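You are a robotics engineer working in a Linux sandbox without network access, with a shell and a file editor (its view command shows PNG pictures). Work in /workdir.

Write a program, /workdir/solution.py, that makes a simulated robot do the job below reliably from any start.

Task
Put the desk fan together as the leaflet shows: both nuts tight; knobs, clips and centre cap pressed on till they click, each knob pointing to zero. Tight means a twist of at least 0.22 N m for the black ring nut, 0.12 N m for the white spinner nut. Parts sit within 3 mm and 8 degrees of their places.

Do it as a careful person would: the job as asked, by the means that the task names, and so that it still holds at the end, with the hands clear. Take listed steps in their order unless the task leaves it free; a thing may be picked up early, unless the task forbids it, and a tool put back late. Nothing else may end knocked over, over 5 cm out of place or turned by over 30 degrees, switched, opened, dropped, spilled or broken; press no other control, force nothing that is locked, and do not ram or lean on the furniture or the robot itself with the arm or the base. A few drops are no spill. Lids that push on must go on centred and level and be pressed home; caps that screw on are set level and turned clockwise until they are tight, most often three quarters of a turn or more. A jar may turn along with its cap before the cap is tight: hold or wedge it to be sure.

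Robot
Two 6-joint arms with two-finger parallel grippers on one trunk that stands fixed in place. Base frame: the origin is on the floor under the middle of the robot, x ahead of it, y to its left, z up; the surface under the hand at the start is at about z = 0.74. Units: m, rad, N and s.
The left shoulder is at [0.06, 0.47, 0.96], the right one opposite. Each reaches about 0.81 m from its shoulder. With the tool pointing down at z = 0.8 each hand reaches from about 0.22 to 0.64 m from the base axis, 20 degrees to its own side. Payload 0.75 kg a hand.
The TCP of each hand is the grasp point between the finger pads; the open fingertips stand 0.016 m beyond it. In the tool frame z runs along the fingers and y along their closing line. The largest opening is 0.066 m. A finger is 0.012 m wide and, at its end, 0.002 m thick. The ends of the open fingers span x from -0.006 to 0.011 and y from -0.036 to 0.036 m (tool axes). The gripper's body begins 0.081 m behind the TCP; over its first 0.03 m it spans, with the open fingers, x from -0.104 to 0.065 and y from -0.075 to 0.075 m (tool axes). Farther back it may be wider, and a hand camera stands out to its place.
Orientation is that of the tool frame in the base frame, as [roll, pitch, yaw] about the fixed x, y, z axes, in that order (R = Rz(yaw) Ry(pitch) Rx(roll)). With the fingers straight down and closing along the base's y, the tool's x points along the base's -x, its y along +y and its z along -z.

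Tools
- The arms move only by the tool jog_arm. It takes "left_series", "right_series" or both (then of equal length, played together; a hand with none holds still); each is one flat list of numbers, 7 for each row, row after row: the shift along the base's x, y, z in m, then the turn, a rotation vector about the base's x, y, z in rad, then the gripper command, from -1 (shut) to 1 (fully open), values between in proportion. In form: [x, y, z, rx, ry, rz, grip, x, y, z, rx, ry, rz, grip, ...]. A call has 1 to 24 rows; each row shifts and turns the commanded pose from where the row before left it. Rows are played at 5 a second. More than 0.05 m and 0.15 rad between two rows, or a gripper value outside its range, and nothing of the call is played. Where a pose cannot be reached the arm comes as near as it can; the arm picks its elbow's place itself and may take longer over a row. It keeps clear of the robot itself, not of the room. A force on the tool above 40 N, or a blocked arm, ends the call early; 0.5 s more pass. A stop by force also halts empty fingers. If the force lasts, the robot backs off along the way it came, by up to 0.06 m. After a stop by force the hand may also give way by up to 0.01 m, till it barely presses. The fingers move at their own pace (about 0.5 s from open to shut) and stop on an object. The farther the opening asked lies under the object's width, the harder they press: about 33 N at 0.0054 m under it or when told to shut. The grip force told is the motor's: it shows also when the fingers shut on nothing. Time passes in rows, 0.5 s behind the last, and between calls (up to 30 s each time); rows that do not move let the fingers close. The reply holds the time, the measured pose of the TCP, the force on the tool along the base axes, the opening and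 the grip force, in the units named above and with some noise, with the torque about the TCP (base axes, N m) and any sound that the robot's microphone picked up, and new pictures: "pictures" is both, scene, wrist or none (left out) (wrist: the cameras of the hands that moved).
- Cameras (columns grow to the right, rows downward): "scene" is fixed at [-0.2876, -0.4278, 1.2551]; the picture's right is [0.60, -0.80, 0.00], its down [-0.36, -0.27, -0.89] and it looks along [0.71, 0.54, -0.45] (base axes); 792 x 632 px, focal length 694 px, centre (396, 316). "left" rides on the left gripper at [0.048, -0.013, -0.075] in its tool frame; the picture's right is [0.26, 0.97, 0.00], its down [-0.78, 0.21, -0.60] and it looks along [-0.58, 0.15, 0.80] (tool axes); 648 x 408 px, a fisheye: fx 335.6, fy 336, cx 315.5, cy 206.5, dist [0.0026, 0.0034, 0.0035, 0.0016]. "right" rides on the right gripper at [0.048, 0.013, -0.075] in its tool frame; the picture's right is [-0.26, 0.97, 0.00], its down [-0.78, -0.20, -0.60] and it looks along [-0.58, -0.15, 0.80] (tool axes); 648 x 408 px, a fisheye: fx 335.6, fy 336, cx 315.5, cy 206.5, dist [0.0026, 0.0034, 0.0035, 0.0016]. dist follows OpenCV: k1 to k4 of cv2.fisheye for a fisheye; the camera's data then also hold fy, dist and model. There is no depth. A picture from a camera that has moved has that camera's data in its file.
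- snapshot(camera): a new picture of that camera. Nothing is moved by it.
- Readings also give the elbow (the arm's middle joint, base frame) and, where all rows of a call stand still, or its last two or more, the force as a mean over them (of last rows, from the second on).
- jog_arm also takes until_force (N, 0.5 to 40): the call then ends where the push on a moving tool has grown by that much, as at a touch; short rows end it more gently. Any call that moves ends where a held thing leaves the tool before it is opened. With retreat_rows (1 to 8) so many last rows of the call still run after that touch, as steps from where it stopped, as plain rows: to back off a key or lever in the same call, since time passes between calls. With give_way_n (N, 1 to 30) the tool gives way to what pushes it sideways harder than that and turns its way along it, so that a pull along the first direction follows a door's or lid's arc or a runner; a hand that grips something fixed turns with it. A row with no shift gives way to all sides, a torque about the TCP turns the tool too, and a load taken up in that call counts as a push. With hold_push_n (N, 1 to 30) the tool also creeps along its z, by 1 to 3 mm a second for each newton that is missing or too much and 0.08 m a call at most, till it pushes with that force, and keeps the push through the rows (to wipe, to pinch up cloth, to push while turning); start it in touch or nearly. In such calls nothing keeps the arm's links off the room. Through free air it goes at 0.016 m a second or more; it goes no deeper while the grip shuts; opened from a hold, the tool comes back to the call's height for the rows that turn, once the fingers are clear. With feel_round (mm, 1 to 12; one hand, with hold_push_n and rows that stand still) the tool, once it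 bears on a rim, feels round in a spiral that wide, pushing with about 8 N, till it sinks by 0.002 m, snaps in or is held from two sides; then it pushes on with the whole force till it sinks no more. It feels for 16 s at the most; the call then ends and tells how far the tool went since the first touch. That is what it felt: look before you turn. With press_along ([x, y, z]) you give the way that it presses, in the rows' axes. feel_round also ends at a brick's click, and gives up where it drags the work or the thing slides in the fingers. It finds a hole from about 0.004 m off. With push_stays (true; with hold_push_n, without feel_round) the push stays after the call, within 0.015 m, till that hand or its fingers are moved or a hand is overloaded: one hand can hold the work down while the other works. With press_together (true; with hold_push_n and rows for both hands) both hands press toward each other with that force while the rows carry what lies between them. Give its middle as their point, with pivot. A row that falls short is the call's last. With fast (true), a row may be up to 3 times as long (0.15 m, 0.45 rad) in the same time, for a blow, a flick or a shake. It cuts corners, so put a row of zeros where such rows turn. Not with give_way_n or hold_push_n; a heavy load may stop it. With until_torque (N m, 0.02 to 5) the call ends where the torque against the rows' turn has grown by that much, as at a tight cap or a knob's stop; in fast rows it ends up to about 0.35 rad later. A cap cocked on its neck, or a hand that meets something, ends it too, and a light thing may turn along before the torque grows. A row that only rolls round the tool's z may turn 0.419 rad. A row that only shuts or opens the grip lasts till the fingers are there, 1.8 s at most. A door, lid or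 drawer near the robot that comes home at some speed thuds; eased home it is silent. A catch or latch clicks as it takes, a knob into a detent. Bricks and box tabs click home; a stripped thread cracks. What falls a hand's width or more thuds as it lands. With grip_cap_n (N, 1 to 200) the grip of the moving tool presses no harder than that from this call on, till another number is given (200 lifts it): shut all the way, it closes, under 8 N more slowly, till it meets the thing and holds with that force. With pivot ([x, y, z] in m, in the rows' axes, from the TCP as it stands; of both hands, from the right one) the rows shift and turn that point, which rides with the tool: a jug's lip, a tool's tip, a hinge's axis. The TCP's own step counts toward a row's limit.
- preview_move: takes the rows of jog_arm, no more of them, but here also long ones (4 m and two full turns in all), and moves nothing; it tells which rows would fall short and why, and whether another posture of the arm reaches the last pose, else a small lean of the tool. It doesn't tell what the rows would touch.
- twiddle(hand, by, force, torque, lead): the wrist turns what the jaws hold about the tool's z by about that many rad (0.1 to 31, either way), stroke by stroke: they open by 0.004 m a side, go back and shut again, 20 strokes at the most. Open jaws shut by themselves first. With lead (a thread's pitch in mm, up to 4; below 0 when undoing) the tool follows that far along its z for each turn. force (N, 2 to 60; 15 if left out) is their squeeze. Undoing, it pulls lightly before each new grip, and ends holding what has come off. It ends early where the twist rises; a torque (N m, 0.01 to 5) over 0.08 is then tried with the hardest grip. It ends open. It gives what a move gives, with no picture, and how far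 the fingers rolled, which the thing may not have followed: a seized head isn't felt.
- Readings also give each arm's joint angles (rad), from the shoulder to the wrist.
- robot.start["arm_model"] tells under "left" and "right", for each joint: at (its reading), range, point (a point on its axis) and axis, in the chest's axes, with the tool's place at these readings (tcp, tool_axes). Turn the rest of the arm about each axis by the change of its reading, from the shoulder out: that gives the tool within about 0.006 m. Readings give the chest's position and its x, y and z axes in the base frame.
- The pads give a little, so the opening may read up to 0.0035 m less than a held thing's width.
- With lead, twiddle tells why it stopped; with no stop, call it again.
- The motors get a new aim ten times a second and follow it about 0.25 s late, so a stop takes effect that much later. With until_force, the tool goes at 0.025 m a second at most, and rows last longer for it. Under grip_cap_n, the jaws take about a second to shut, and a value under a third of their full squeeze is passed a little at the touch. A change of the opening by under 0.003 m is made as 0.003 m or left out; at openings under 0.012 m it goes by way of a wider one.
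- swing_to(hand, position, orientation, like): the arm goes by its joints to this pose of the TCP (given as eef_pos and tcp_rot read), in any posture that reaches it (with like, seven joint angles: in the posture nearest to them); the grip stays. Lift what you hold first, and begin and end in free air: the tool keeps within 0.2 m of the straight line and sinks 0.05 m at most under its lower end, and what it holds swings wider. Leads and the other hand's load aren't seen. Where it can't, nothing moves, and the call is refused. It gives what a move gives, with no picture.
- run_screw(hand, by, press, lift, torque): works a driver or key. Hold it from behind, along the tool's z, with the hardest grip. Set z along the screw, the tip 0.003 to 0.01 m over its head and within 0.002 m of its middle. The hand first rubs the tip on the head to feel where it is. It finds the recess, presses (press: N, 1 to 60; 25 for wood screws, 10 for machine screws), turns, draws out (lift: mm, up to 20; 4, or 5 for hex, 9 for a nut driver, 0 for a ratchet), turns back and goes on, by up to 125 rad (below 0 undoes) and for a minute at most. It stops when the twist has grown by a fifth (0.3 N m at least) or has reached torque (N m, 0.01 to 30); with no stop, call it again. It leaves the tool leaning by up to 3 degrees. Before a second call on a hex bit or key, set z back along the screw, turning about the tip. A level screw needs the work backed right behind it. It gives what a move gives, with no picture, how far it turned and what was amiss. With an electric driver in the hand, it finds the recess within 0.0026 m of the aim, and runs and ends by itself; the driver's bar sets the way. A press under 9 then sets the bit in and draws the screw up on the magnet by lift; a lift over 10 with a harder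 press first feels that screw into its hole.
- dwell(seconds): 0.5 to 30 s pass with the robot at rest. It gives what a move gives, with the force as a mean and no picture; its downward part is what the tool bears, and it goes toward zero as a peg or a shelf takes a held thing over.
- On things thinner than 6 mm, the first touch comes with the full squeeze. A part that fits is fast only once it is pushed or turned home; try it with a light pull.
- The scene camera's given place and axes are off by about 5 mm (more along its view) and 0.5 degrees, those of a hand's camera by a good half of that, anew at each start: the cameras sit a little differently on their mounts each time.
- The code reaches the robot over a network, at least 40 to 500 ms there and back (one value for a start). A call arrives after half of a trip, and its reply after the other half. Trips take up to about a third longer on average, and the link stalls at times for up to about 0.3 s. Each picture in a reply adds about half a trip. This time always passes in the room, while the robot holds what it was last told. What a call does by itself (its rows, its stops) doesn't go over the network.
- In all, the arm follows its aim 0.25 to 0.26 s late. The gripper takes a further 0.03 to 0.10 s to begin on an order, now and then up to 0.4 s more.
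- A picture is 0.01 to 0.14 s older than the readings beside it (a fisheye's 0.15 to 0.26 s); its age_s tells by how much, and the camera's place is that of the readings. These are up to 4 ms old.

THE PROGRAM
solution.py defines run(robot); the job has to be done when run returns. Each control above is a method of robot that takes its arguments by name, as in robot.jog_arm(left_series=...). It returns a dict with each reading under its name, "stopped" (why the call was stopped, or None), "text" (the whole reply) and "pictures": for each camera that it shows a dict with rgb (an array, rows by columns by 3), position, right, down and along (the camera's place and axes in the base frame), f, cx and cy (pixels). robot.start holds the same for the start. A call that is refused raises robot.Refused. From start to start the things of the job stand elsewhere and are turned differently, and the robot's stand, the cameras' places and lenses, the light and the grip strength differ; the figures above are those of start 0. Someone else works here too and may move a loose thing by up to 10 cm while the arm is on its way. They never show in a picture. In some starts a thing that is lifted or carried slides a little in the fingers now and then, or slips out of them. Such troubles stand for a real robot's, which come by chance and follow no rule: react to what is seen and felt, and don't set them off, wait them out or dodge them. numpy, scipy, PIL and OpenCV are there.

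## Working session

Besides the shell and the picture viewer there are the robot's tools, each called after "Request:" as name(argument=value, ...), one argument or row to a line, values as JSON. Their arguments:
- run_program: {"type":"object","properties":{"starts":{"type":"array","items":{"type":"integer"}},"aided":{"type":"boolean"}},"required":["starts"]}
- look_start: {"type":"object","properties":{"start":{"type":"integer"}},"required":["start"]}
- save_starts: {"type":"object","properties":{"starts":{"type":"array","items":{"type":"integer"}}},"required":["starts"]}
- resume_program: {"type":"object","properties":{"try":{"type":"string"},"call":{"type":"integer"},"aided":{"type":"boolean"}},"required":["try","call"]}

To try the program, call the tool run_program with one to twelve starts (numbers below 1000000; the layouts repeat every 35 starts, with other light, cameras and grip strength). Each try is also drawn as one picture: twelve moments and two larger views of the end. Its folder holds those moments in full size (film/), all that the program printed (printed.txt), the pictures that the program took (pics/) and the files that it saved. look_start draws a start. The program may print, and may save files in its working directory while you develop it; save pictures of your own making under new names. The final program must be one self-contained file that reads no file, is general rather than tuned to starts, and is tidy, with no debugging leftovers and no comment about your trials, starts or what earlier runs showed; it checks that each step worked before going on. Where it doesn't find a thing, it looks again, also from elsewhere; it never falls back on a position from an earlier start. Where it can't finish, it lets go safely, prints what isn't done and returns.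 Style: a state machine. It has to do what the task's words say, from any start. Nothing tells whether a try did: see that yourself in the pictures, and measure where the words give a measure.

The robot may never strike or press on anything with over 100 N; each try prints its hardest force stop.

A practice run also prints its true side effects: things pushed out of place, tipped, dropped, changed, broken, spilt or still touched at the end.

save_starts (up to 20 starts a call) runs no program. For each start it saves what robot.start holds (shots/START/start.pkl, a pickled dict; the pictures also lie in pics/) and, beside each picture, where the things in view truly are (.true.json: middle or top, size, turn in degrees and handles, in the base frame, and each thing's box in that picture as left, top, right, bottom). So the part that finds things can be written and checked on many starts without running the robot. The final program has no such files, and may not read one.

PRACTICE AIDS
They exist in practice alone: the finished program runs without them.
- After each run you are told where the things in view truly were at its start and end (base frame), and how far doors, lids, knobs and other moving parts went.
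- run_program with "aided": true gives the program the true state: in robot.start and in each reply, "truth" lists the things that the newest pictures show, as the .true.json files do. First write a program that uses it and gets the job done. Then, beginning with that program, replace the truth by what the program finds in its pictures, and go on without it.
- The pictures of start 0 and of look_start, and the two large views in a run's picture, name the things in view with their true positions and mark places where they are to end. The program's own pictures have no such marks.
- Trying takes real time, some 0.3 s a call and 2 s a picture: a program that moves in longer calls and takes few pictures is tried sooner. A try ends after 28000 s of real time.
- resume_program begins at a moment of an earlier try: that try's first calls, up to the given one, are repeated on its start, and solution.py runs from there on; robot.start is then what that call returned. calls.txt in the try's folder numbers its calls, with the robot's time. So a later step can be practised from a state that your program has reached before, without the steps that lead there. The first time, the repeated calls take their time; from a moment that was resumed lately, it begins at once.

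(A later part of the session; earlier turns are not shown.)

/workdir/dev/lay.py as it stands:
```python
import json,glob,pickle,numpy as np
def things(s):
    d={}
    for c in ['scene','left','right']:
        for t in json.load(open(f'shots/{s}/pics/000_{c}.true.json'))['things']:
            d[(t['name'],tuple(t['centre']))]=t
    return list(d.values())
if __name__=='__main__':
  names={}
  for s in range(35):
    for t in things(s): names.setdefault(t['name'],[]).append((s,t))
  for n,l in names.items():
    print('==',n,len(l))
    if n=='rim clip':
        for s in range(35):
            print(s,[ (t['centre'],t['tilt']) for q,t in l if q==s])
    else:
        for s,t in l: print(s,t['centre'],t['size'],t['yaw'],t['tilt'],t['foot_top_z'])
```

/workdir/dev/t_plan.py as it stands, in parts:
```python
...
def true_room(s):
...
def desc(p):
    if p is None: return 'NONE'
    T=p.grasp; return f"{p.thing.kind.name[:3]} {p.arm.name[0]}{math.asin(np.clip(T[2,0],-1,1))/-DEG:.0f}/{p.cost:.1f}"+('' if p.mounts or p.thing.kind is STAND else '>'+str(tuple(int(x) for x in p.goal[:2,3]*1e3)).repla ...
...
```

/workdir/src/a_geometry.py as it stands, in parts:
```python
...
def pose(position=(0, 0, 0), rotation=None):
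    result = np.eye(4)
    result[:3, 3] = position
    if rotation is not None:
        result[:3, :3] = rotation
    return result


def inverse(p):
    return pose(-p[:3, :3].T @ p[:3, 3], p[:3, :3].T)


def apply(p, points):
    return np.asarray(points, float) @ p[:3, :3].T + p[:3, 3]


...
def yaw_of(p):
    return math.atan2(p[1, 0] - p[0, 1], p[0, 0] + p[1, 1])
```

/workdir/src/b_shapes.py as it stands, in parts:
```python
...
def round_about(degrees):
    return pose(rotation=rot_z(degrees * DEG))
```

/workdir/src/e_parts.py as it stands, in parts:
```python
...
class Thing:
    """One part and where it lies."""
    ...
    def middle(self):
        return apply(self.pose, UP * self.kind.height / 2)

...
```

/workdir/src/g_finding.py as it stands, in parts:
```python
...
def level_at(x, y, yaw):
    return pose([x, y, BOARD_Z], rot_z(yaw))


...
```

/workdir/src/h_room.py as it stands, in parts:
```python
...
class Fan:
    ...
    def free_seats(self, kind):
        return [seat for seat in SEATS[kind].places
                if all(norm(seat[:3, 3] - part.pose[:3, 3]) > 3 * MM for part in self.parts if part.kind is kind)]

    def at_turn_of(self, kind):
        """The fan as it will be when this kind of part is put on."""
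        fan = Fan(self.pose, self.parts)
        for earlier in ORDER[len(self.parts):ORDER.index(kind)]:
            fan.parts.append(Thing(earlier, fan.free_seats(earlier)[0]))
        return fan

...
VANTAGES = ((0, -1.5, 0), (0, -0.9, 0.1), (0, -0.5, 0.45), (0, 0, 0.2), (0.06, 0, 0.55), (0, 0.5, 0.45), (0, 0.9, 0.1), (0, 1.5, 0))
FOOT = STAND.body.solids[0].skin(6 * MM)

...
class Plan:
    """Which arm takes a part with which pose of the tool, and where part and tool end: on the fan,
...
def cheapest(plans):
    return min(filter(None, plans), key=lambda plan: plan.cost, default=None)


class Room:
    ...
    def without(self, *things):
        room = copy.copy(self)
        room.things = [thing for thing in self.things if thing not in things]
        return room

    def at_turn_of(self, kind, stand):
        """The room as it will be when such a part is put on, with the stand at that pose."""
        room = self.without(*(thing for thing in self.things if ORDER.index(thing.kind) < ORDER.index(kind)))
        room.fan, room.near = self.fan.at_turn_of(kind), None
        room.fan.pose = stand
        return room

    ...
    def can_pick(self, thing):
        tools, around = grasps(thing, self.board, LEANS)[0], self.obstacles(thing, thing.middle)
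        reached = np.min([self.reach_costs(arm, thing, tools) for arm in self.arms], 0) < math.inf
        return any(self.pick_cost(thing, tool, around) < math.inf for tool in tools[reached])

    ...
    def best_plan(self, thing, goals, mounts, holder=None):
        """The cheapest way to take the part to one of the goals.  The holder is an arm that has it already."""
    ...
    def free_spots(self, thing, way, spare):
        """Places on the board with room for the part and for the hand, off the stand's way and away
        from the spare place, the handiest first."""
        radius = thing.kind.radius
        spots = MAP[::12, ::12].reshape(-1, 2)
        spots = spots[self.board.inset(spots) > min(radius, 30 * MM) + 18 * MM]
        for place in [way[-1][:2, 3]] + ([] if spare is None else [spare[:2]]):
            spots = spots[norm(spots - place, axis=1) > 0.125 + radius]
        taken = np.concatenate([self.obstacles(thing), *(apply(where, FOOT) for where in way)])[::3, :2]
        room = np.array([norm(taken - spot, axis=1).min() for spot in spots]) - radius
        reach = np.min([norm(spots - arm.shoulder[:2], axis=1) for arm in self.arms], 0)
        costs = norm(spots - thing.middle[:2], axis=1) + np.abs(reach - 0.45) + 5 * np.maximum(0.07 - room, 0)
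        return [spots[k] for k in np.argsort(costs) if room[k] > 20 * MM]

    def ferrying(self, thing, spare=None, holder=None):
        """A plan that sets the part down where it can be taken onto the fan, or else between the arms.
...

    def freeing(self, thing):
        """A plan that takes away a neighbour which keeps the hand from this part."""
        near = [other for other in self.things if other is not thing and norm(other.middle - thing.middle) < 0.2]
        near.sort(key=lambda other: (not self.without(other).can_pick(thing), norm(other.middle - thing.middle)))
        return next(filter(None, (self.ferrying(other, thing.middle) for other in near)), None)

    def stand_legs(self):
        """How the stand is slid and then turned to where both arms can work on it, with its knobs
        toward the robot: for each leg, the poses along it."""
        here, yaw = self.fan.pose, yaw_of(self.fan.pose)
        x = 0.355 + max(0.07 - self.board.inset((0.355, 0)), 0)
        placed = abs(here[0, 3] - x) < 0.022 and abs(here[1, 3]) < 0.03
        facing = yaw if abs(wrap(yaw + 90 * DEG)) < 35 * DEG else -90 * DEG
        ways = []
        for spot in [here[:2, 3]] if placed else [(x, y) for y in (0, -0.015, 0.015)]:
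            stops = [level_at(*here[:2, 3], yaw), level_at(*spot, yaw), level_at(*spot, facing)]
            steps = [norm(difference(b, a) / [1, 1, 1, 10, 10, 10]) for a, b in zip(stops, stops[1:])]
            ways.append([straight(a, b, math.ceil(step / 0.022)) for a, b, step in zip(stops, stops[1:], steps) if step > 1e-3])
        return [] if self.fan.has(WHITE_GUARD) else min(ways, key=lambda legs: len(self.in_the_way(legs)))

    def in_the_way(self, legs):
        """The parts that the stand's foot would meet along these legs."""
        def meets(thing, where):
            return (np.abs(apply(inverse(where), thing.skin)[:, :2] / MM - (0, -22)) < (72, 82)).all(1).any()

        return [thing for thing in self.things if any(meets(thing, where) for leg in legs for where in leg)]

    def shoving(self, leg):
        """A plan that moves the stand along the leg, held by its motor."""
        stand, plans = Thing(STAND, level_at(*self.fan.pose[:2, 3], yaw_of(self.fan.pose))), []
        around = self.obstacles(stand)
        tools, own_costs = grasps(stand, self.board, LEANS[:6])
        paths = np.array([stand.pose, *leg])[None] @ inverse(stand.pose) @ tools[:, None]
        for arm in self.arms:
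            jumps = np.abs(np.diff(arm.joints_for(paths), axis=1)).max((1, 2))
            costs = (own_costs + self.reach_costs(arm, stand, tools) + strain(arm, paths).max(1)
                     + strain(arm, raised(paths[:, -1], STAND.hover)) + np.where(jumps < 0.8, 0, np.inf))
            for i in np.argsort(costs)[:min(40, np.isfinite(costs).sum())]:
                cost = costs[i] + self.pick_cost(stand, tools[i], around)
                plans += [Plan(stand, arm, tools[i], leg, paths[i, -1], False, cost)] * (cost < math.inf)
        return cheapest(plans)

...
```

```bash
cd /workdir; python3 - <<'E'
p='src/h_room.py'; s=open(p).read()
s=s.replace('''                plans += [Plan(stand, arm, tools[i], leg, paths[i, -1], False, cost)] * (cost < math.inf)
        return cheapest(plans)''','''                plans.append(Plan(stand, arm, tools[i], leg, paths[i, -1], False, cost))
        return cheapest(plan for plan in plans if plan.cost < math.inf)''')
open(p,'w').write(s)
E
cd dev; (python3 t_plan.py 0 > /tmp/f0.txt 2>&1 &) ; timeout 550 python3 t_plan.py 1 > /tmp/f1.txt 2>&1; sleep 20; cat /tmp/f0.txt /tmp/f1.txt
```

```text
0 spe r-0/0.1>(400,-223), tim r-0/0.0>(352,-175), sta l20/0.3, sta r-0/0.1, spi l-0/0.1>(496,400), cli r-30/0.9>(400,-175) 22
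2 whi r40/0.9>(424,-487), spa l-0/0.0>(376,136), tim l10/0.2>(496,88), cli l-0/0.0>(304,136), sta r-0/0.0 15
4 cli r10/0.2>(304,-151), cli r10/0.2>(424,-151), cli r-0/0.0>(376,-151), cen l10/0.2>(328,184), sta l10/0.1, sta l-0/0.0, spe l-10/0.4>(472,112), cli r20/2.7 20
6 tim r-0/0.0>(400,-175), sta r20/0.3, spi l-30/0.9>(400,160), cli r20/2.8 14
8 spe r10/0.1>(376,-151), cli r-0/0.0>(472,-151), cli r-0/0.0>(472,-151), cli r-0/0.0>(472,-151), cli r-0/0.0>(472,-151), cli r-0/0.0>(472,-151), cli r-0/0.0>(472,-151), cli r-0/0.0>(472,-151), cli r-0/0.0>(472,-151), cli r-0/0.0>(472,-151), cli r-0/0.0>(472,-151), cli r-0/0.0>(472,-151), cli r-0/0.0>(472,-151), cli r-0/0.0>(472,-151), cli r-0/0.0>(472,-151), cli r-0/0.0>(472,-151), cli r-0/0.0>(472,-151), cli r-0/0.0>(472,-151), cli r-0/0.0>(472,-151), cli r-0/0.0>(472,-151), cli r-0/0.0>(472,-151), cli r-0/0.0>(472,-151), cli r-0/0.0>(472,-151), cli r-0/0.0>(472,-151), cli r-0/0.0>(472,-151), cli r-0/0.0>(472,-151), cli r-0/0.0>(472,-151), cli r-0/0.0>(472,-151), cli r-0/0.0>(472,-151), cli r-0/0.0>(472,-151), cli r-0/0.0>(472,-151), cli r-0/0.0>(472,-151), cli r-0/0.0>(472,-151), cli r-0/0.0>(472,-151), cli r-0/0.0>(472,-151), cli r-0/0.0>(472,-151), cli r-0/0.0>(472,-151), cli r-0/0.0>(472,-151), cli r-0/0.0>(472,-151), cli r-0/0.0>(472,-151), LOOP 58
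10 tim l-0/0.1>(424,136), spi r-0/0.0>(328,-175), cli r10/0.1>(424,-199), cen r-0/0.0>(376,-151), sta r30/0.5, rin l-0/0.1>(520,304), cli r-20/0.5>(448,-223) 21
12 tim l-0/0.0>(304,232), cli r20/0.4>(424,-247), cli l10/0.2>(304,136), sta l20/0.3, sta r-0/0.0 18
14 sta r-0/0.0, whi l-0/0.0>(544,232), cli l20/0.3>(496,64), cli l20/0.3>(496,64), cli l20/0.3>(496,64), cli l20/0.3>(496,64), cli l20/0.3>(496,64), cli l20/0.3>(496,64), cli l20/0.3>(496,64), cli l20/0.3>(496,64), cli l20/0.3>(496,64), cli l20/0.3>(496,64), cli l20/0.3>(496,64), cli l20/0.3>(496,64), cli l20/0.3>(496,64), cli l20/0.3>(496,64), cli l20/0.3>(496,64), cli l20/0.3>(496,64), cli l20/0.3>(496,64), cli l20/0.3>(496,64), cli l20/0.3>(496,64), cli l20/0.3>(496,64), cli l20/0.3>(496,64), cli l20/0.3>(496,64), cli l20/0.3>(496,64), cli l20/0.3>(496,64), cli l20/0.3>(496,64), cli l20/0.3>(496,64), cli l20/0.3>(496,64), cli l20/0.3>(496,64), cli l20/0.3>(496,64), cli l20/0.3>(496,64), cli l20/0.3>(496,64), cli l20/0.3>(496,64), cli l20/0.3>(496,64), cli l20/0.3>(496,64), cli l20/0.3>(496,64), cli l20/0.3>(496,64), cli l20/0.3>(496,64), cli l20/0.3>(496,64), LOOP 74
16 sta l-0/0.0, tim r20/1.2>(496,-55), rin l-10/0.9>(544,400), cli r-10/0.4>(400,-151), cen r-0/0.0>(328,-175) 13
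18 tim r-0/0.0>(400,-151), sta r30/0.5, sta l-0/0.0, cli r-20/0.6>(304,-151), cli r20/2.5 19
20 spe r-0/0.0>(376,-175), cli r-0/0.1>(400,-247), cen r-0/0.0>(424,-151), sta r30/0.8 16
22 cli r-0/0.1>(376,-151), cli l-0/0.0>(304,160), cli l-0/0.0>(400,160), sta l30/0.5, sta l-0/0.1, spe l-0/0.2>(448,400), tim r-0/0.0>(400,-223), rin l-0/0.1>(496,400) 23
24 sta l20/0.3, spi l-0/0.1>(496,400), cli r48/2.0>(376,-151) 18
26 spe r-0/0.0>(328,-151), sta l30/0.5, tim l-0/0.1>(472,256), rin l-0/0.0>(472,304), cli r20/2.5 15
28 spe l-0/0.0>(376,160), cli l-0/0.0>(304,136), sta l10/0.1, sta r-0/0.0, rin l40/1.9>(496,184) 15
30 spe r20/0.4>(400,-175), sta l20/0.3, sta l-0/0.1, rin l-10/0.6>(496,376), cli r40/1.7>(520,-181), cli r-20/1.8>(520,-178) 11
32 cli l-0/0.0>(424,184), sta l30/0.5, spa l30/0.7>(496,350) 12
34 cli r30/0.6>(400,-175), cen r-0/0.0>(328,-223), sta l10/0.1, cli r-30/2.3, cli r-30/1.8>(424,-199) 17
1 spe l-0/0.0>(352,160), cli r-0/0.0>(400,-127), sta r20/0.3, sta l-0/0.1, spi l40/1.9>(304,160), cli r-10/0.4>(376,-151), cli r10/2.3, cli r40/1.5>(496,-175), cli r20/2.5 22
3 spi l-0/0.0>(352,160), cli r-0/0.0>(400,-175), sta r20/0.3, tim r30/2.2>(568,-79), rin l-0/0.1>(496,304) 12
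5 cli r-0/0.0>(424,-151), cen r-0/0.0>(520,-199), cli r-0/0.0>(424,-151), cli r-0/0.0>(424,-151), cli r-0/0.0>(424,-151), cli r-0/0.0>(424,-151), cli r-0/0.0>(424,-151), cli r-0/0.0>(424,-151), cli r-0/0.0>(424,-151), cli r-0/0.0>(424,-151), cli r-0/0.0>(424,-151), cli r-0/0.0>(424,-151), cli r-0/0.0>(424,-151), cli r-0/0.0>(424,-151), cli r-0/0.0>(424,-151), cli r-0/0.0>(424,-151), cli r-0/0.0>(424,-151), cli r-0/0.0>(424,-151), cli r-0/0.0>(424,-151), cli r-0/0.0>(424,-151), cli r-0/0.0>(424,-151), cli r-0/0.0>(424,-151), cli r-0/0.0>(424,-151), cli r-0/0.0>(424,-151), cli r-0/0.0>(424,-151), cli r-0/0.0>(424,-151), cli r-0/0.0>(424,-151), cli r-0/0.0>(424,-151), cli r-0/0.0>(424,-151), cli r-0/0.0>(424,-151), cli r-0/0.0>(424,-151), cli r-0/0.0>(424,-151), cli r-0/0.0>(424,-151), cli r-0/0.0>(424,-151), cli r-0/0.0>(424,-151), cli r-0/0.0>(424,-151), cli r-0/0.0>(424,-151), cli r-0/0.0>(424,-151), cli r-0/0.0>(424,-151), cli r-0/0.0>(424,-151), LOOP 63
7 sta r10/0.1, spe l-0/0.2>(352,304), spa r30/0.7>(520,-55) 13
9 spe r20/0.5>(376,-151), spi l-0/0.0>(472,304), cli r10/0.2>(376,-247), sta r40/0.9, tim r40/2.3, rin l-20/0.9>(568,256), cli r-10/0.5>(304,-151), cli r20/2.4 16
11 tea r10/0.3>(544,-127), tim l-0/0.0>(328,184), sta l30/0.5, cli r-30/0.9>(400,-175) 18
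13 cli r-0/0.0>(376,-151), cli r-0/0.0>(376,-151), cli r-0/0.0>(376,-151), cli r-0/0.0>(376,-151), cli r-0/0.0>(376,-151), cli r-0/0.0>(376,-151), cli r-0/0.0>(376,-151), cli r-0/0.0>(376,-151), cli r-0/0.0>(376,-151), cli r-0/0.0>(376,-151), cli r-0/0.0>(376,-151), cli r-0/0.0>(376,-151), cli r-0/0.0>(376,-151), cli r-0/0.0>(376,-151), cli r-0/0.0>(376,-151), cli r-0/0.0>(376,-151), cli r-0/0.0>(376,-151), cli r-0/0.0>(376,-151), cli r-0/0.0>(376,-151), cli r-0/0.0>(376,-151), cli r-0/0.0>(376,-151), cli r-0/0.0>(376,-151), cli r-0/0.0>(376,-151), cli r-0/0.0>(376,-151), cli r-0/0.0>(376,-151), cli r-0/0.0>(376,-151), cli r-0/0.0>(376,-151), cli r-0/0.0>(376,-151), cli r-0/0.0>(376,-151), cli r-0/0.0>(376,-151), cli r-0/0.0>(376,-151), cli r-0/0.0>(376,-151), cli r-0/0.0>(376,-151), cli r-0/0.0>(376,-151), cli r-0/0.0>(376,-151), cli r-0/0.0>(376,-151), cli r-0/0.0>(376,-151), cli r-0/0.0>(376,-151), cli r-0/0.0>(376,-151), cli r-0/0.0>(376,-151), LOOP 64
15 cli r-0/0.1>(400,-127), sta l-0/0.0, tim r-0/0.0>(400,-295), spi l-0/0.4>(328,160), cli r-10/0.4>(424,-151) 19
17 tim r-0/0.1>(376,-175), cli r-0/0.0>(400,-127), sta r20/0.5, sta l-0/0.0, spe l-0/0.2>(472,352), cli r-10/0.5>(424,-151), cen r-0/0.1>(496,-343) 25
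19 only 12, pro l-0/0.0>(328,232), cli r-0/0.0>(376,-271), sta r20/0.3, sta l-0/0.0, spe l-0/0.2>(328,136), rin l-10/0.6>(544,304), cli r-10/0.4>(400,-199) 19
21 tim r-0/0.0>(400,-247), cli l10/0.2>(448,280), sta r20/0.3, rin l-0/0.1>(544,280), cli r40/1.2>(448,-175) 16
23 spa l-0/0.0>(400,184), sta l30/0.5, cli r-30/0.9>(400,-175) 13
25 cli r10/0.1>(424,-127), sta l30/0.7, sta l-0/0.0, rin l-0/0.0>(520,376), cli r-20/0.6>(376,-151), cli r48/1.9>(378,-151), cli r20/2.5, cen r-30/1.2>(328,-151) 17
27 cli r-0/0.3>(472,-271), spe r-0/0.0>(328,-199), rin l-0/0.0>(328,160), sta r-0/0.0 12
29 sta l30/0.5, rin l-10/0.4>(424,160), cli r-30/1.0>(328,-199), cli r20/2.6, cli r48/1.3>(448,-247), cli r20/2.4 27
31 spe r-0/0.1>(424,-199), tim r-0/0.0>(304,-175), sta l30/0.5, sta r-0/0.0, spi l40/1.5>(304,136), cli r-20/0.6>(400,-175) 23
33 cli l10/0.4>(424,304), cli r30/0.6>(616,-175), cli r30/0.5>(616,-175), cli r30/0.5>(616,-175), cli r30/0.5>(616,-175), cli r30/0.5>(616,-175), cli r30/0.5>(616,-175), cli r30/0.5>(616,-175), cli r30/0.5>(616,-175), cli r30/0.5>(616,-175), cli r30/0.5>(616,-175), cli r30/0.5>(616,-175), cli r30/0.5>(616,-175), cli r30/0.5>(616,-175), cli r30/0.5>(616,-175), cli r30/0.5>(616,-175), cli r30/0.5>(616,-175), cli r30/0.5>(616,-175), cli r30/0.5>(616,-175), cli r30/0.5>(616,-175), cli r30/0.5>(616,-175), cli r30/0.5>(616,-175), cli r30/0.5>(616,-175), cli r30/0.5>(616,-175), cli r30/0.5>(616,-175), cli r30/0.5>(616,-175), cli r30/0.5>(616,-175), cli r30/0.5>(616,-175), cli r30/0.5>(616,-175), cli r30/0.5>(616,-175), cli r30/0.5>(616,-175), cli r30/0.5>(616,-175), cli r30/0.5>(616,-175), cli r30/0.5>(616,-175), cli r30/0.5>(616,-175), cli r30/0.5>(616,-175), cli r30/0.5>(616,-175), cli r30/0.5>(616,-175), cli r30/0.5>(616,-175), cli r30/0.5>(616,-175), LOOP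 24
```

```bash
cd /workdir; python3 - <<'E'
p='src/h_room.py'; s=open(p).read()
old=s[s.index('    def freeing('):s.index('    def stand_legs(')]
new='''    def freeing(self, thing):
        """A plan that takes away a neighbour which keeps the hand from this part."""
        near = [other for other in self.things if other is not thing and norm(other.middle - thing.middle) < ELBOW_ROOM]
        if self.can_pick(thing) or not self.without(*near).can_pick(thing):
            return None
        near.sort(key=lambda other: (not self.without(other).can_pick(thing), norm(other.middle - thing.middle)))
        return next(filter(None, (self.ferrying(other, thing.middle) for other in near)), None)

'''
s=s.replace(old,new)
s=s.replace('''        for place in [way[-1][:2, 3]] + ([] if spare is None else [spare[:2]]):
            spots = spots[norm(spots - place, axis=1) > 0.125 + radius]
''','''        spots = spots[norm(spots - way[-1][:2, 3], axis=1) > 0.125 + radius]
        if spare is not None:
            spots = spots[norm(spots - spare[:2], axis=1) > ELBOW_ROOM + 0.01]
''')
s=s.replace("FOOT = STAND","ELBOW_ROOM = 0.17\nFOOT = STAND")
open(p,'w').write(s)
E
cd dev; cat > t_why.py <<'E'
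from t_plan import *
for s in (5,8,13):
    room=true_room(s); legs=room.stand_legs()
    print(s,'stand',room.fan.pose[:2,3]*1e3,round(yaw_of(room.fan.pose)/DEG),[(t.kind.name,(t.middle[:2]*1e3).round(),(apply(inverse(room.fan.pose),t.middle)[:2]*1e3).round(),room.can_pick(t)) for t in room.in_the_way(legs)])
room=true_room(33); room.fan.pose=room.stand_legs()[-1][-1]; print(room.fan.pose[:2,3],yaw_of(room.fan.pose)/DEG,[(t.kind.name,(t.middle[:2]*1e3).round()) for t in room.things])
later=room.at_turn_of(CLIP,room.fan.pose); later.things=[]
for seat in later.fan.free_seats(CLIP):
    g=np.array([later.fan.pose@seat@round_about(y) for y in range(0,360,10)])
    print(g[0,:2,3],[desc(later.best_plan(Thing(CLIP,level_at(*p,0)),g,True)) for p in((.424,.304),(.616,-.175),(.4,-.175),(.5,.2))])
E
python3 t_why.py; timeout 200 python3 t_plan.py 0 14
```

```text
5 stand [539. 145.] -90 [('teal guard', array([540., -22.]), array([167.,   1.]), True), ('timer knob', array([348., 111.]), array([  34., -191.]), True)]
8 stand [507. 150.] -90 [('teal guard', array([571., -21.]), array([171.,  64.]), True), ('speed knob', array([435., -50.]), array([200., -72.]), True), ('clip', array([297.,  15.]), array([ 135., -210.]), True), ('centre cap', array([401.,  13.]), array([ 137., -106.]), True)]
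13 stand [507.  50.] -90 [('teal guard', array([ 510., -116.]), array([166.,   3.]), True), ('timer knob', array([333.,  80.]), array([ -30., -174.]), True)]
[ 0.4 -0. ] -90.0 [('white guard', array([613., 334.])), ('teal guard', array([586., -24.])), ('propeller', array([367., 436.])), ('spacer', array([667., 537.])), ('speed knob', array([497., 436.])), ('timer knob', array([349., -66.])), ('ring nut', array([607., 535.])), ('spinner nut', array([434., 177.])), ('clip', array([ 410., -178.])), ('clip', array([396., 221.])), ('clip', array([ 635., -172.])), ('clip', array([490.,  90.])), ('centre cap', array([325.,  42.]))]
[ 0.5 -0.1] ['NONE', 'cli r30/1.3', 'cli r10/1.1', 'NONE']
[0.5 0.1] ['cli l10/1.2', 'NONE', 'NONE', 'cli l20/1.1']
[0.3 0.1] ['cli l10/0.8', 'cli r20/2.6', 'cli r20/2.5', 'cli l10/0.8']
[ 0.3 -0.1] ['cli l20/2.5', 'cli r30/1.1', 'cli r10/0.8', 'cli l20/2.4']
14 sta r-0/0.0, whi l-0/0.0>(520,208), NONE speed knob 0
```

```bash
cd /workdir && ls -la . src dev && wc -l src/*.py dev/*.py && cat src/a_geometry.py src/b_shapes.py
```

```text
.:
total 44
drwxr-xr-x  9 agent agent 4096 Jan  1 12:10 .
drwxr-xr-x 22 root  root  4096 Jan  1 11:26 ..
drwxr-xr-x  3 agent agent 4096 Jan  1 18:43 dev
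drwxr-xr-x  2 agent agent 4096 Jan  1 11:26 pics
drwxr-xr-x 54 agent agent 4096 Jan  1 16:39 runs
drwxr-xr-x 37 agent agent 4096 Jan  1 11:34 shots
-rw-r--r--  1 agent agent  864 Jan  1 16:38 solution.py
drwxr-xr-x  3 agent agent 4096 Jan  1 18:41 src
drwxr-xr-x  3 agent agent 4096 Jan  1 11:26 start0
drwxr-xr-x  2 agent agent 4096 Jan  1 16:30 view

dev:
total 172
drwxr-xr-x 3 agent agent 4096 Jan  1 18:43 .
drwxr-xr-x 9 agent agent 4096 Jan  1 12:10 ..
drwxr-xr-x 2 agent agent 4096 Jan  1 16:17 __pycache__
-rw-r--r-- 1 agent agent 3287 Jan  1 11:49 ba0.py
-rw-r--r-- 1 agent agent 2061 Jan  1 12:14 ba1.py
-rw-r--r-- 1 agent agent 1745 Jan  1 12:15 ba2.py
-rw-r--r-- 1 agent agent 3818 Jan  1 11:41 base.py
-rw-r--r-- 1 agent agent  907 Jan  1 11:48 cam.py
-rw-r--r-- 1 agent agent 1477 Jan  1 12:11 data.py
-rw-r--r-- 1 agent agent 3049 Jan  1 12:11 g_finger.py
-rw-r--r-- 1 agent agent 2605 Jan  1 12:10 g_finger0.py
-rw-r--r-- 1 agent agent 3045 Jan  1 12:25 g_parts.py
-rw-r--r-- 1 agent agent 1660 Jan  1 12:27 g_prop.py
-rw-r--r-- 1 agent agent 1142 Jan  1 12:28 g_prop2.py
-rw-r--r-- 1 agent agent 3599 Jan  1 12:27 g_small.py
-rw-r--r-- 1 agent agent  849 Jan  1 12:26 g_small0.py
-rw-r--r-- 1 agent agent 1661 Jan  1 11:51 g_stand.py
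-rw-r--r-- 1 agent agent 1334 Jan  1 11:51 g_stand2.py
-rw-r--r-- 1 agent agent 2142 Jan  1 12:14 g_stand3.py
-rw-r--r-- 1 agent agent 3164 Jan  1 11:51 geo.py
-rw-r--r-- 1 agent agent  861 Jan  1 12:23 id1.py
-rw-r--r-- 1 agent agent  848 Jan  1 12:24 id2.py
-rw-r--r-- 1 agent agent 1123 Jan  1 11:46 kin.py
-rw-r--r-- 1 agent agent  653 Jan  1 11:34 lay.py
-rw-r--r-- 1 agent agent 1279 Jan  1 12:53 off.py
-rw-r--r-- 1 agent agent 1771 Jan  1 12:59 off2.py
-rw-r--r-- 1 agent agent 1236 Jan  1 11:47 plot.py
-rw-r--r-- 1 agent agent 1039 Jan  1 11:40 show.py
-rw-r--r-- 1 agent agent 1574 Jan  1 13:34 stiff.py
-rw-r--r-- 1 agent agent  725 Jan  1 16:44 sv.py
-rw-r--r-- 1 agent agent 2512 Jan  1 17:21 t_cal.py
-rw-r--r-- 1 agent agent  718 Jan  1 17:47 t_crop.py
-rw-r--r-- 1 agent agent 1434 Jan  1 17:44 t_find.py
-rw-r--r-- 1 agent agent 1164 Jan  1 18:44 t_hole.py
-rw-r--r-- 1 agent agent  648 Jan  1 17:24 t_map.py
-rw-r--r-- 1 agent agent 2274 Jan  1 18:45 t_plan.py
-rw-r--r-- 1 agent agent  234 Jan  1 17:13 t_scene.py
-rw-r--r-- 1 agent agent  801 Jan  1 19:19 t_why.py
-rw-r--r-- 1 agent agent  949 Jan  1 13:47 trace.py
-rw-r--r-- 1 agent agent 9807 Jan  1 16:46 xp.py
-rw-r--r-- 1 agent agent  656 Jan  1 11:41 zoom.py

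src:
total 108
drwxr-xr-x 3 agent agent  4096 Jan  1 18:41 .
drwxr-xr-x 9 agent agent  4096 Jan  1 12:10 ..
drwxr-xr-x 2 agent agent  4096 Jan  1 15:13 __pycache__
-rw-r--r-- 1 agent agent  2367 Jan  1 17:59 a_geometry.py
-rw-r--r-- 1 agent agent  9402 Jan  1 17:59 b_shapes.py
-rw-r--r-- 1 agent agent  9730 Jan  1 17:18 c_view.py
-rw-r--r-- 1 agent agent  2707 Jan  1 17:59 d_fingers.py
-rw-r--r-- 1 agent agent  7063 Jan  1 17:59 e_parts.py
-rw-r--r-- 1 agent agent 13026 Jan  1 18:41 f_arm.py
-rw-r--r-- 1 agent agent 15248 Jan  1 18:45 g_finding.py
-rw-r--r-- 1 agent agent 23390 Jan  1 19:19 h_room.py
   101 src/a_geometry.py
   190 src/b_shapes.py
   178 src/c_view.py
    58 src/d_fingers.py
   138 src/e_parts.py
   280 src/f_arm.py
   286 src/g_finding.py
   430 src/h_room.py
    39 dev/ba0.py
    27 dev/ba1.py
    24 dev/ba2.py
    85 dev/base.py
    16 dev/cam.py
    30 dev/data.py
    49 dev/g_finger.py
    45 dev/g_finger0.py
    49 dev/g_parts.py
    23 dev/g_prop.py
    16 dev/g_prop2.py
    48 dev/g_small.py
    12 dev/g_small0.py
    26 dev/g_stand.py
    25 dev/g_stand2.py
    31 dev/g_stand3.py
    51 dev/geo.py
    16 dev/id1.py
    17 dev/id2.py
    23 dev/kin.py
    18 dev/lay.py
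    18 dev/off.py
    31 dev/off2.py
    18 dev/plot.py
    22 dev/show.py
    24 dev/stiff.py
    16 dev/sv.py
    40 dev/t_cal.py
    12 dev/t_crop.py
    16 dev/t_find.py
    23 dev/t_hole.py
    11 dev/t_map.py
    35 dev/t_plan.py
     8 dev/t_scene.py
     9 dev/t_why.py
    14 dev/trace.py
   129 dev/xp.py
    13 dev/zoom.py
  2770 total
import copy
import math

import cv2
import numpy as np
from scipy.optimize import least_squares
from scipy.spatial import ConvexHull
from scipy.spatial.transform import Rotation

cv2.setNumThreads(1)

# ----------------------------------------------------------------------------------------------
# Rigid motions.  A pose is a 4 x 4 matrix; lengths are in metres, angles in radians.
# ----------------------------------------------------------------------------------------------

MM = 1e-3
DEG = math.pi / 180
UP = np.array([0.0, 0.0, 1.0])
norm = np.linalg.norm


def unit(v):
    return np.asarray(v, float) / max(norm(v), 1e-12)


def wrap(angle, period=2 * math.pi):
    return (angle + period / 2) % period - period / 2


def heading(v):
    return math.atan2(v[1], v[0])


def along(angle):
    return np.array([math.cos(angle), math.sin(angle), 0.0])


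def turn(rotvec):
    return cv2.Rodrigues(np.array(rotvec, float))[0]


def turn_of(rotation):
    return Rotation.from_matrix(rotation).as_rotvec()


def rot_y(angle):
    c, s = math.cos(angle), math.sin(angle)
    return np.array([[c, 0, s], [0, 1, 0], [-s, 0, c]])


def rot_z(angle):
    c, s = math.cos(angle), math.sin(angle)
    return np.array([[c, -s, 0], [s, c, 0], [0, 0, 1]])


def turn_between(a, b):
    """The shortest turn that takes direction a to direction b."""
    axis = np.cross(a, b)
    return turn(unit(axis) * math.atan2(norm(axis), np.dot(a, b)))


def angle_between(a, b):
    return math.atan2(norm(np.cross(a, b)), np.dot(a, b))


def pose(position=(0, 0, 0), rotation=None):
    result = np.eye(4)
    result[:3, 3] = position
    if rotation is not None:
        result[:3, :3] = rotation
    return result


def inverse(p):
    return pose(-p[:3, :3].T @ p[:3, 3], p[:3, :3].T)


def apply(p, points):
    return np.asarray(points, float) @ p[:3, :3].T + p[:3, 3]


def nudged(p, step):
    """The pose shifted by step[:3] and turned about its own origin by step[3:]."""
    return pose(p[:3, 3] + step[:3], turn(step[3:]) @ p[:3, :3])


def difference(p, q):
    """The step that nudges q to p."""
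    return np.r_[p[:3, 3] - q[:3, 3], turn_of(p[:3, :3] @ q[:3, :3].T)]


def raised(p, height):
    return pose(height * UP) @ p


def tilt_of(p):
    return math.acos(np.clip(p[2, 2], -1, 1))


def yaw_of(p):
    return math.atan2(p[1, 0] - p[0, 1], p[0, 0] + p[1, 1])
from a_geometry import *  # BUILD-DROP

# ----------------------------------------------------------------------------------------------
# Shapes: a body is a list of solids, each a rounded rectangle drawn out along its own z.
# ----------------------------------------------------------------------------------------------

# What lies on the inner side of an edge.  ANY marks a crease, where either side may be lighter.
ANY, LIGHT, DARK, TEAL, WARM = range(5)


def rounded_outline(a, b, radius, count):
    """Points and outward normals, evenly spread round a rounded rectangle of half sides a, b."""
    core = np.array([a - radius, b - radius])
    arc = radius * math.pi / 2
    lengths = np.array([2 * core[1], arc, 2 * core[0], arc] * 2)
    ends = np.r_[0, np.cumsum(lengths)]
    way = (np.arange(count) + 0.5) / count * ends[-1]
    angle = np.interp(way, ends, np.repeat(np.arange(5), 2)[:9] * math.pi / 2)
    corners = core * [[1, -1], [1, 1], [1, 1], [-1, 1], [-1, 1], [-1, -1], [-1, -1], [1, -1], [1, -1]]
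    normals = np.c_[np.cos(angle), np.sin(angle)]
    centres = np.c_[np.interp(way, ends, corners[:, 0]), np.interp(way, ends, corners[:, 1])]
    return centres + radius * normals, normals


def lifted(flat, z):
    return np.c_[flat, np.full(len(flat), z)]


class Solid:
    """Sizes are given in millimetres.  `shows` names the edges that can be seen in a picture:
    t top outline, c its near part (a crease), b bottom outline, s sides, h top of the hole.
    One that is not solid is a painted mark."""

    def __init__(self, outline, z, look=LIGHT, shows="tcbs", at=None, hole=None, pitch=2.5,
                 solid=True):
        self.outline = np.resize(np.array(outline, float), 3) * MM
        self.hole = None if hole is None else np.resize(np.array(hole, float), 3) * MM
        self.z = np.array(z, float) * MM
        self.look, self.shows, self.solid = look, shows, solid
        self.at = np.eye(4) if at is None else at
        self.to_local = inverse(self.at)
        a, b, radius = self.outline
        count = 4 * max(3, round((4 * (a + b) - 1.72 * radius) / (4 * pitch * MM)))
        self.rim = rounded_outline(a, b, radius, count)
        self.bore = None if hole is None else rounded_outline(*self.hole, count)
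        steps = max(2, round((z[1] - z[0]) / pitch))
        self.heights = np.interp((np.arange(steps) + 0.5) / steps, [0, 1], self.z)

    def edges(self, eye):
        """Points, tangents, outward directions, looks and visibility of the edges seen from eye."""
        eye = apply(self.to_local, eye)
        flat, normal = self.rim
        near = np.einsum("ij,ij->i", eye[:2] - flat, normal) > 0
        tangent = lifted(normal[:, ::-1] * [-1, 1], 0)
        rows = []
        for z, sense, name in ((self.z[1], 1, "t"), (self.z[0], -1, "b")):
            if name in self.shows:
                face_seen = (eye[2] - z) * sense > 0
                crease = near & face_seen & self.solid
                seen = (near & self.solid | face_seen) & (~crease | ("c" in self.shows))
                rows.append((lifted(flat, z), tangent, lifted(normal, sense),
                             np.where(crease, ANY, self.look), seen))
        if "s" in self.shows:
            for side in (1, -1):
                foot, outward = self.contour(eye, side)
                count = len(self.heights)
                rows.append((np.c_[np.tile(foot, (count, 1)), self.heights], np.tile(UP, (count, 1)),
                             np.tile(np.r_[outward, 0], (count, 1)), np.full(count, self.look),
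                             np.ones(count, bool)))
        if "h" in self.shows:
            flat, normal = self.bore
            far = np.einsum("ij,ij->i", eye[:2] - flat, normal) < 0
            rows.append((lifted(flat, self.z[1]), lifted(normal[:, ::-1] * [-1, 1], 0), lifted(-normal, 1),
                         np.full(len(flat), ANY), (~far | ("c" in self.shows)) & (eye[2] > self.z[1])))
        points, tangents, outward, looks, seen = (np.concatenate(column) for column in zip(*rows))
        rotation = self.at[:3, :3].T
        return apply(self.at, points), tangents @ rotation, outward @ rotation, looks, seen

    def contour(self, eye, side):
        """Where a ray from the eye grazes the side wall, and the wall's normal there."""
        radius = self.outline[2]
        corners = (self.outline[:2] - radius) * np.array([[1, 1], [1, -1], [-1, 1], [-1, -1]])
        offset = corners - eye[:2]
        ahead = heading(-eye)
        grazing = (side * wrap(np.arctan2(offset[:, 1], offset[:, 0]) - ahead)
                   + np.arcsin(np.minimum(1, radius / np.maximum(norm(offset, axis=1), 1e-9))))
        best = np.argmax(grazing)
        outward = along(ahead + side * (grazing[best] + math.pi / 2))[:2]
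        return corners[best] + radius * outward, outward

    def hides(self, points, eye, margin):
        """Which points lie behind this solid, grown by the margin, as seen from the eye."""
        points, eye = apply(self.to_local, points), apply(self.to_local, eye)
        ray = eye - points
        rise = np.where(np.abs(ray[:, 2]) < 1e-9, 1e-9, ray[:, 2])
        low, high = (self.z[0] - margin - points[:, 2]) / rise, (self.z[1] + margin - points[:, 2]) / rise
        enter, leave = np.maximum(np.minimum(low, high), 0), np.minimum(np.maximum(low, high), 1)
        first = points[:, :2] + ray[:, :2] * enter[:, None]
        last = points[:, :2] + ray[:, :2] * leave[:, None]
        core, radius = self.outline[:2] - self.outline[2], self.outline[2] + margin
        hit = enter < leave
        across = ray[:, 1::-1] * [1, -1]
        for axis in (across, -across, first - np.clip(first, -core, core), last - np.clip(last, -core, core)):
            nearest = np.minimum((first * axis).sum(1), (last * axis).sum(1))
            hit &= nearest <= np.abs(axis) @ core + max(radius, 1e-5) * norm(axis, axis=1)
        if self.hole is not None:
            core, radius = self.hole[:2] - self.hole[2], max(self.hole[2] - margin, 1e-5)
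            hit &= np.maximum(norm(first - np.clip(first, -core, core), axis=1),
                              norm(last - np.clip(last, -core, core), axis=1)) > radius
        return hit

    def skin(self, step):
        """Points spread over the solid's surface."""
        a, b, radius = self.outline
        depth = min(a, b) if self.hole is None else a - self.hole[0]
        rings = [(0.0, z) for z in np.linspace(*self.z, 2 + int(np.ptp(self.z) / step))]
        rings += [(inset, self.z[1]) for inset in np.arange(depth - 0.1 * MM, step / 2, -2 * step)]
        return apply(self.at, np.concatenate([
            lifted(rounded_outline(a - inset, b - inset, max(radius - inset, 0), 4 + int(3.5 * (a + b - 2 * inset) / step))[0], z)
            for inset, z in rings]))


class Wire:
    """A straight edge from one point to another, in millimetres, that hides nothing."""

    solid, shows, at = False, "edge", np.eye(4)

    def __init__(self, first, last, outward, look, count):
        first, last = np.array(first, float) * MM, np.array(last, float) * MM
        shares = (np.arange(count) + 0.7) / (count + 0.4)
        self.rows = (first + shares[:, None] * (last - first), np.tile(unit(last - first), (count, 1)),
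                     np.tile(np.array(outward, float), (count, 1)), np.full(count, look), np.ones(count, bool))

    def edges(self, eye):
        points, tangents, outward, looks, seen = self.rows
        rotation = self.at[:3, :3].T
        return apply(self.at, points), tangents @ rotation, outward @ rotation, looks, seen


class Body:
    def __init__(self, solids):
        self.solids = list(solids)

    def __add__(self, other):
        return Body(self.solids + other.solids)

    def moved(self, where):
        solids = [copy.copy(solid) for solid in self.solids]
        for solid in solids:
            solid.at = where @ solid.at
            solid.to_local = inverse(solid.at)
        return Body(solids)

    def all_edges(self, eye):
        rows = [solid.edges(eye) for solid in self.solids if solid.shows]
        return [np.concatenate(column) for column in zip(*rows)]

    def hides(self, points, eye, margin):
        hidden = np.zeros(len(points), bool)
        for solid in self.solids:
            if solid.solid:
                hidden |= solid.hides(points, eye, margin)
        return hidden

    def edges(self, eye):
        """The edges in sight from the eye: points, tangents, outward directions and looks."""
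        *columns, seen = self.all_edges(eye)
        seen[seen] = ~self.hides(columns[0][seen], eye, -0.2 * MM)
        return [column[seen] for column in columns]


class Hull:
    """The convex hull of some points."""

    def __init__(self, points):
        self.planes = np.unique(np.round(ConvexHull(points).equations, 5), axis=0)
        self.bounds = np.min(points, 0) - 20 * MM, np.max(points, 0) + 20 * MM

    def distance(self, points):
        """About how far the nearest of these points lies from it, up to two centimetres."""
        near = points[((points > self.bounds[0]) & (points < self.bounds[1])).all(1)]
        return (near @ self.planes[:, :3].T + self.planes[:, 3]).max(1).min(initial=20 * MM)


def placed(x=0.0, y=0.0, z=0.0, rotation=None):
    return pose(np.array([x, y, z], float) * MM, rotation)


def round_about(degrees):
    return pose(rotation=rot_z(degrees * DEG))
```

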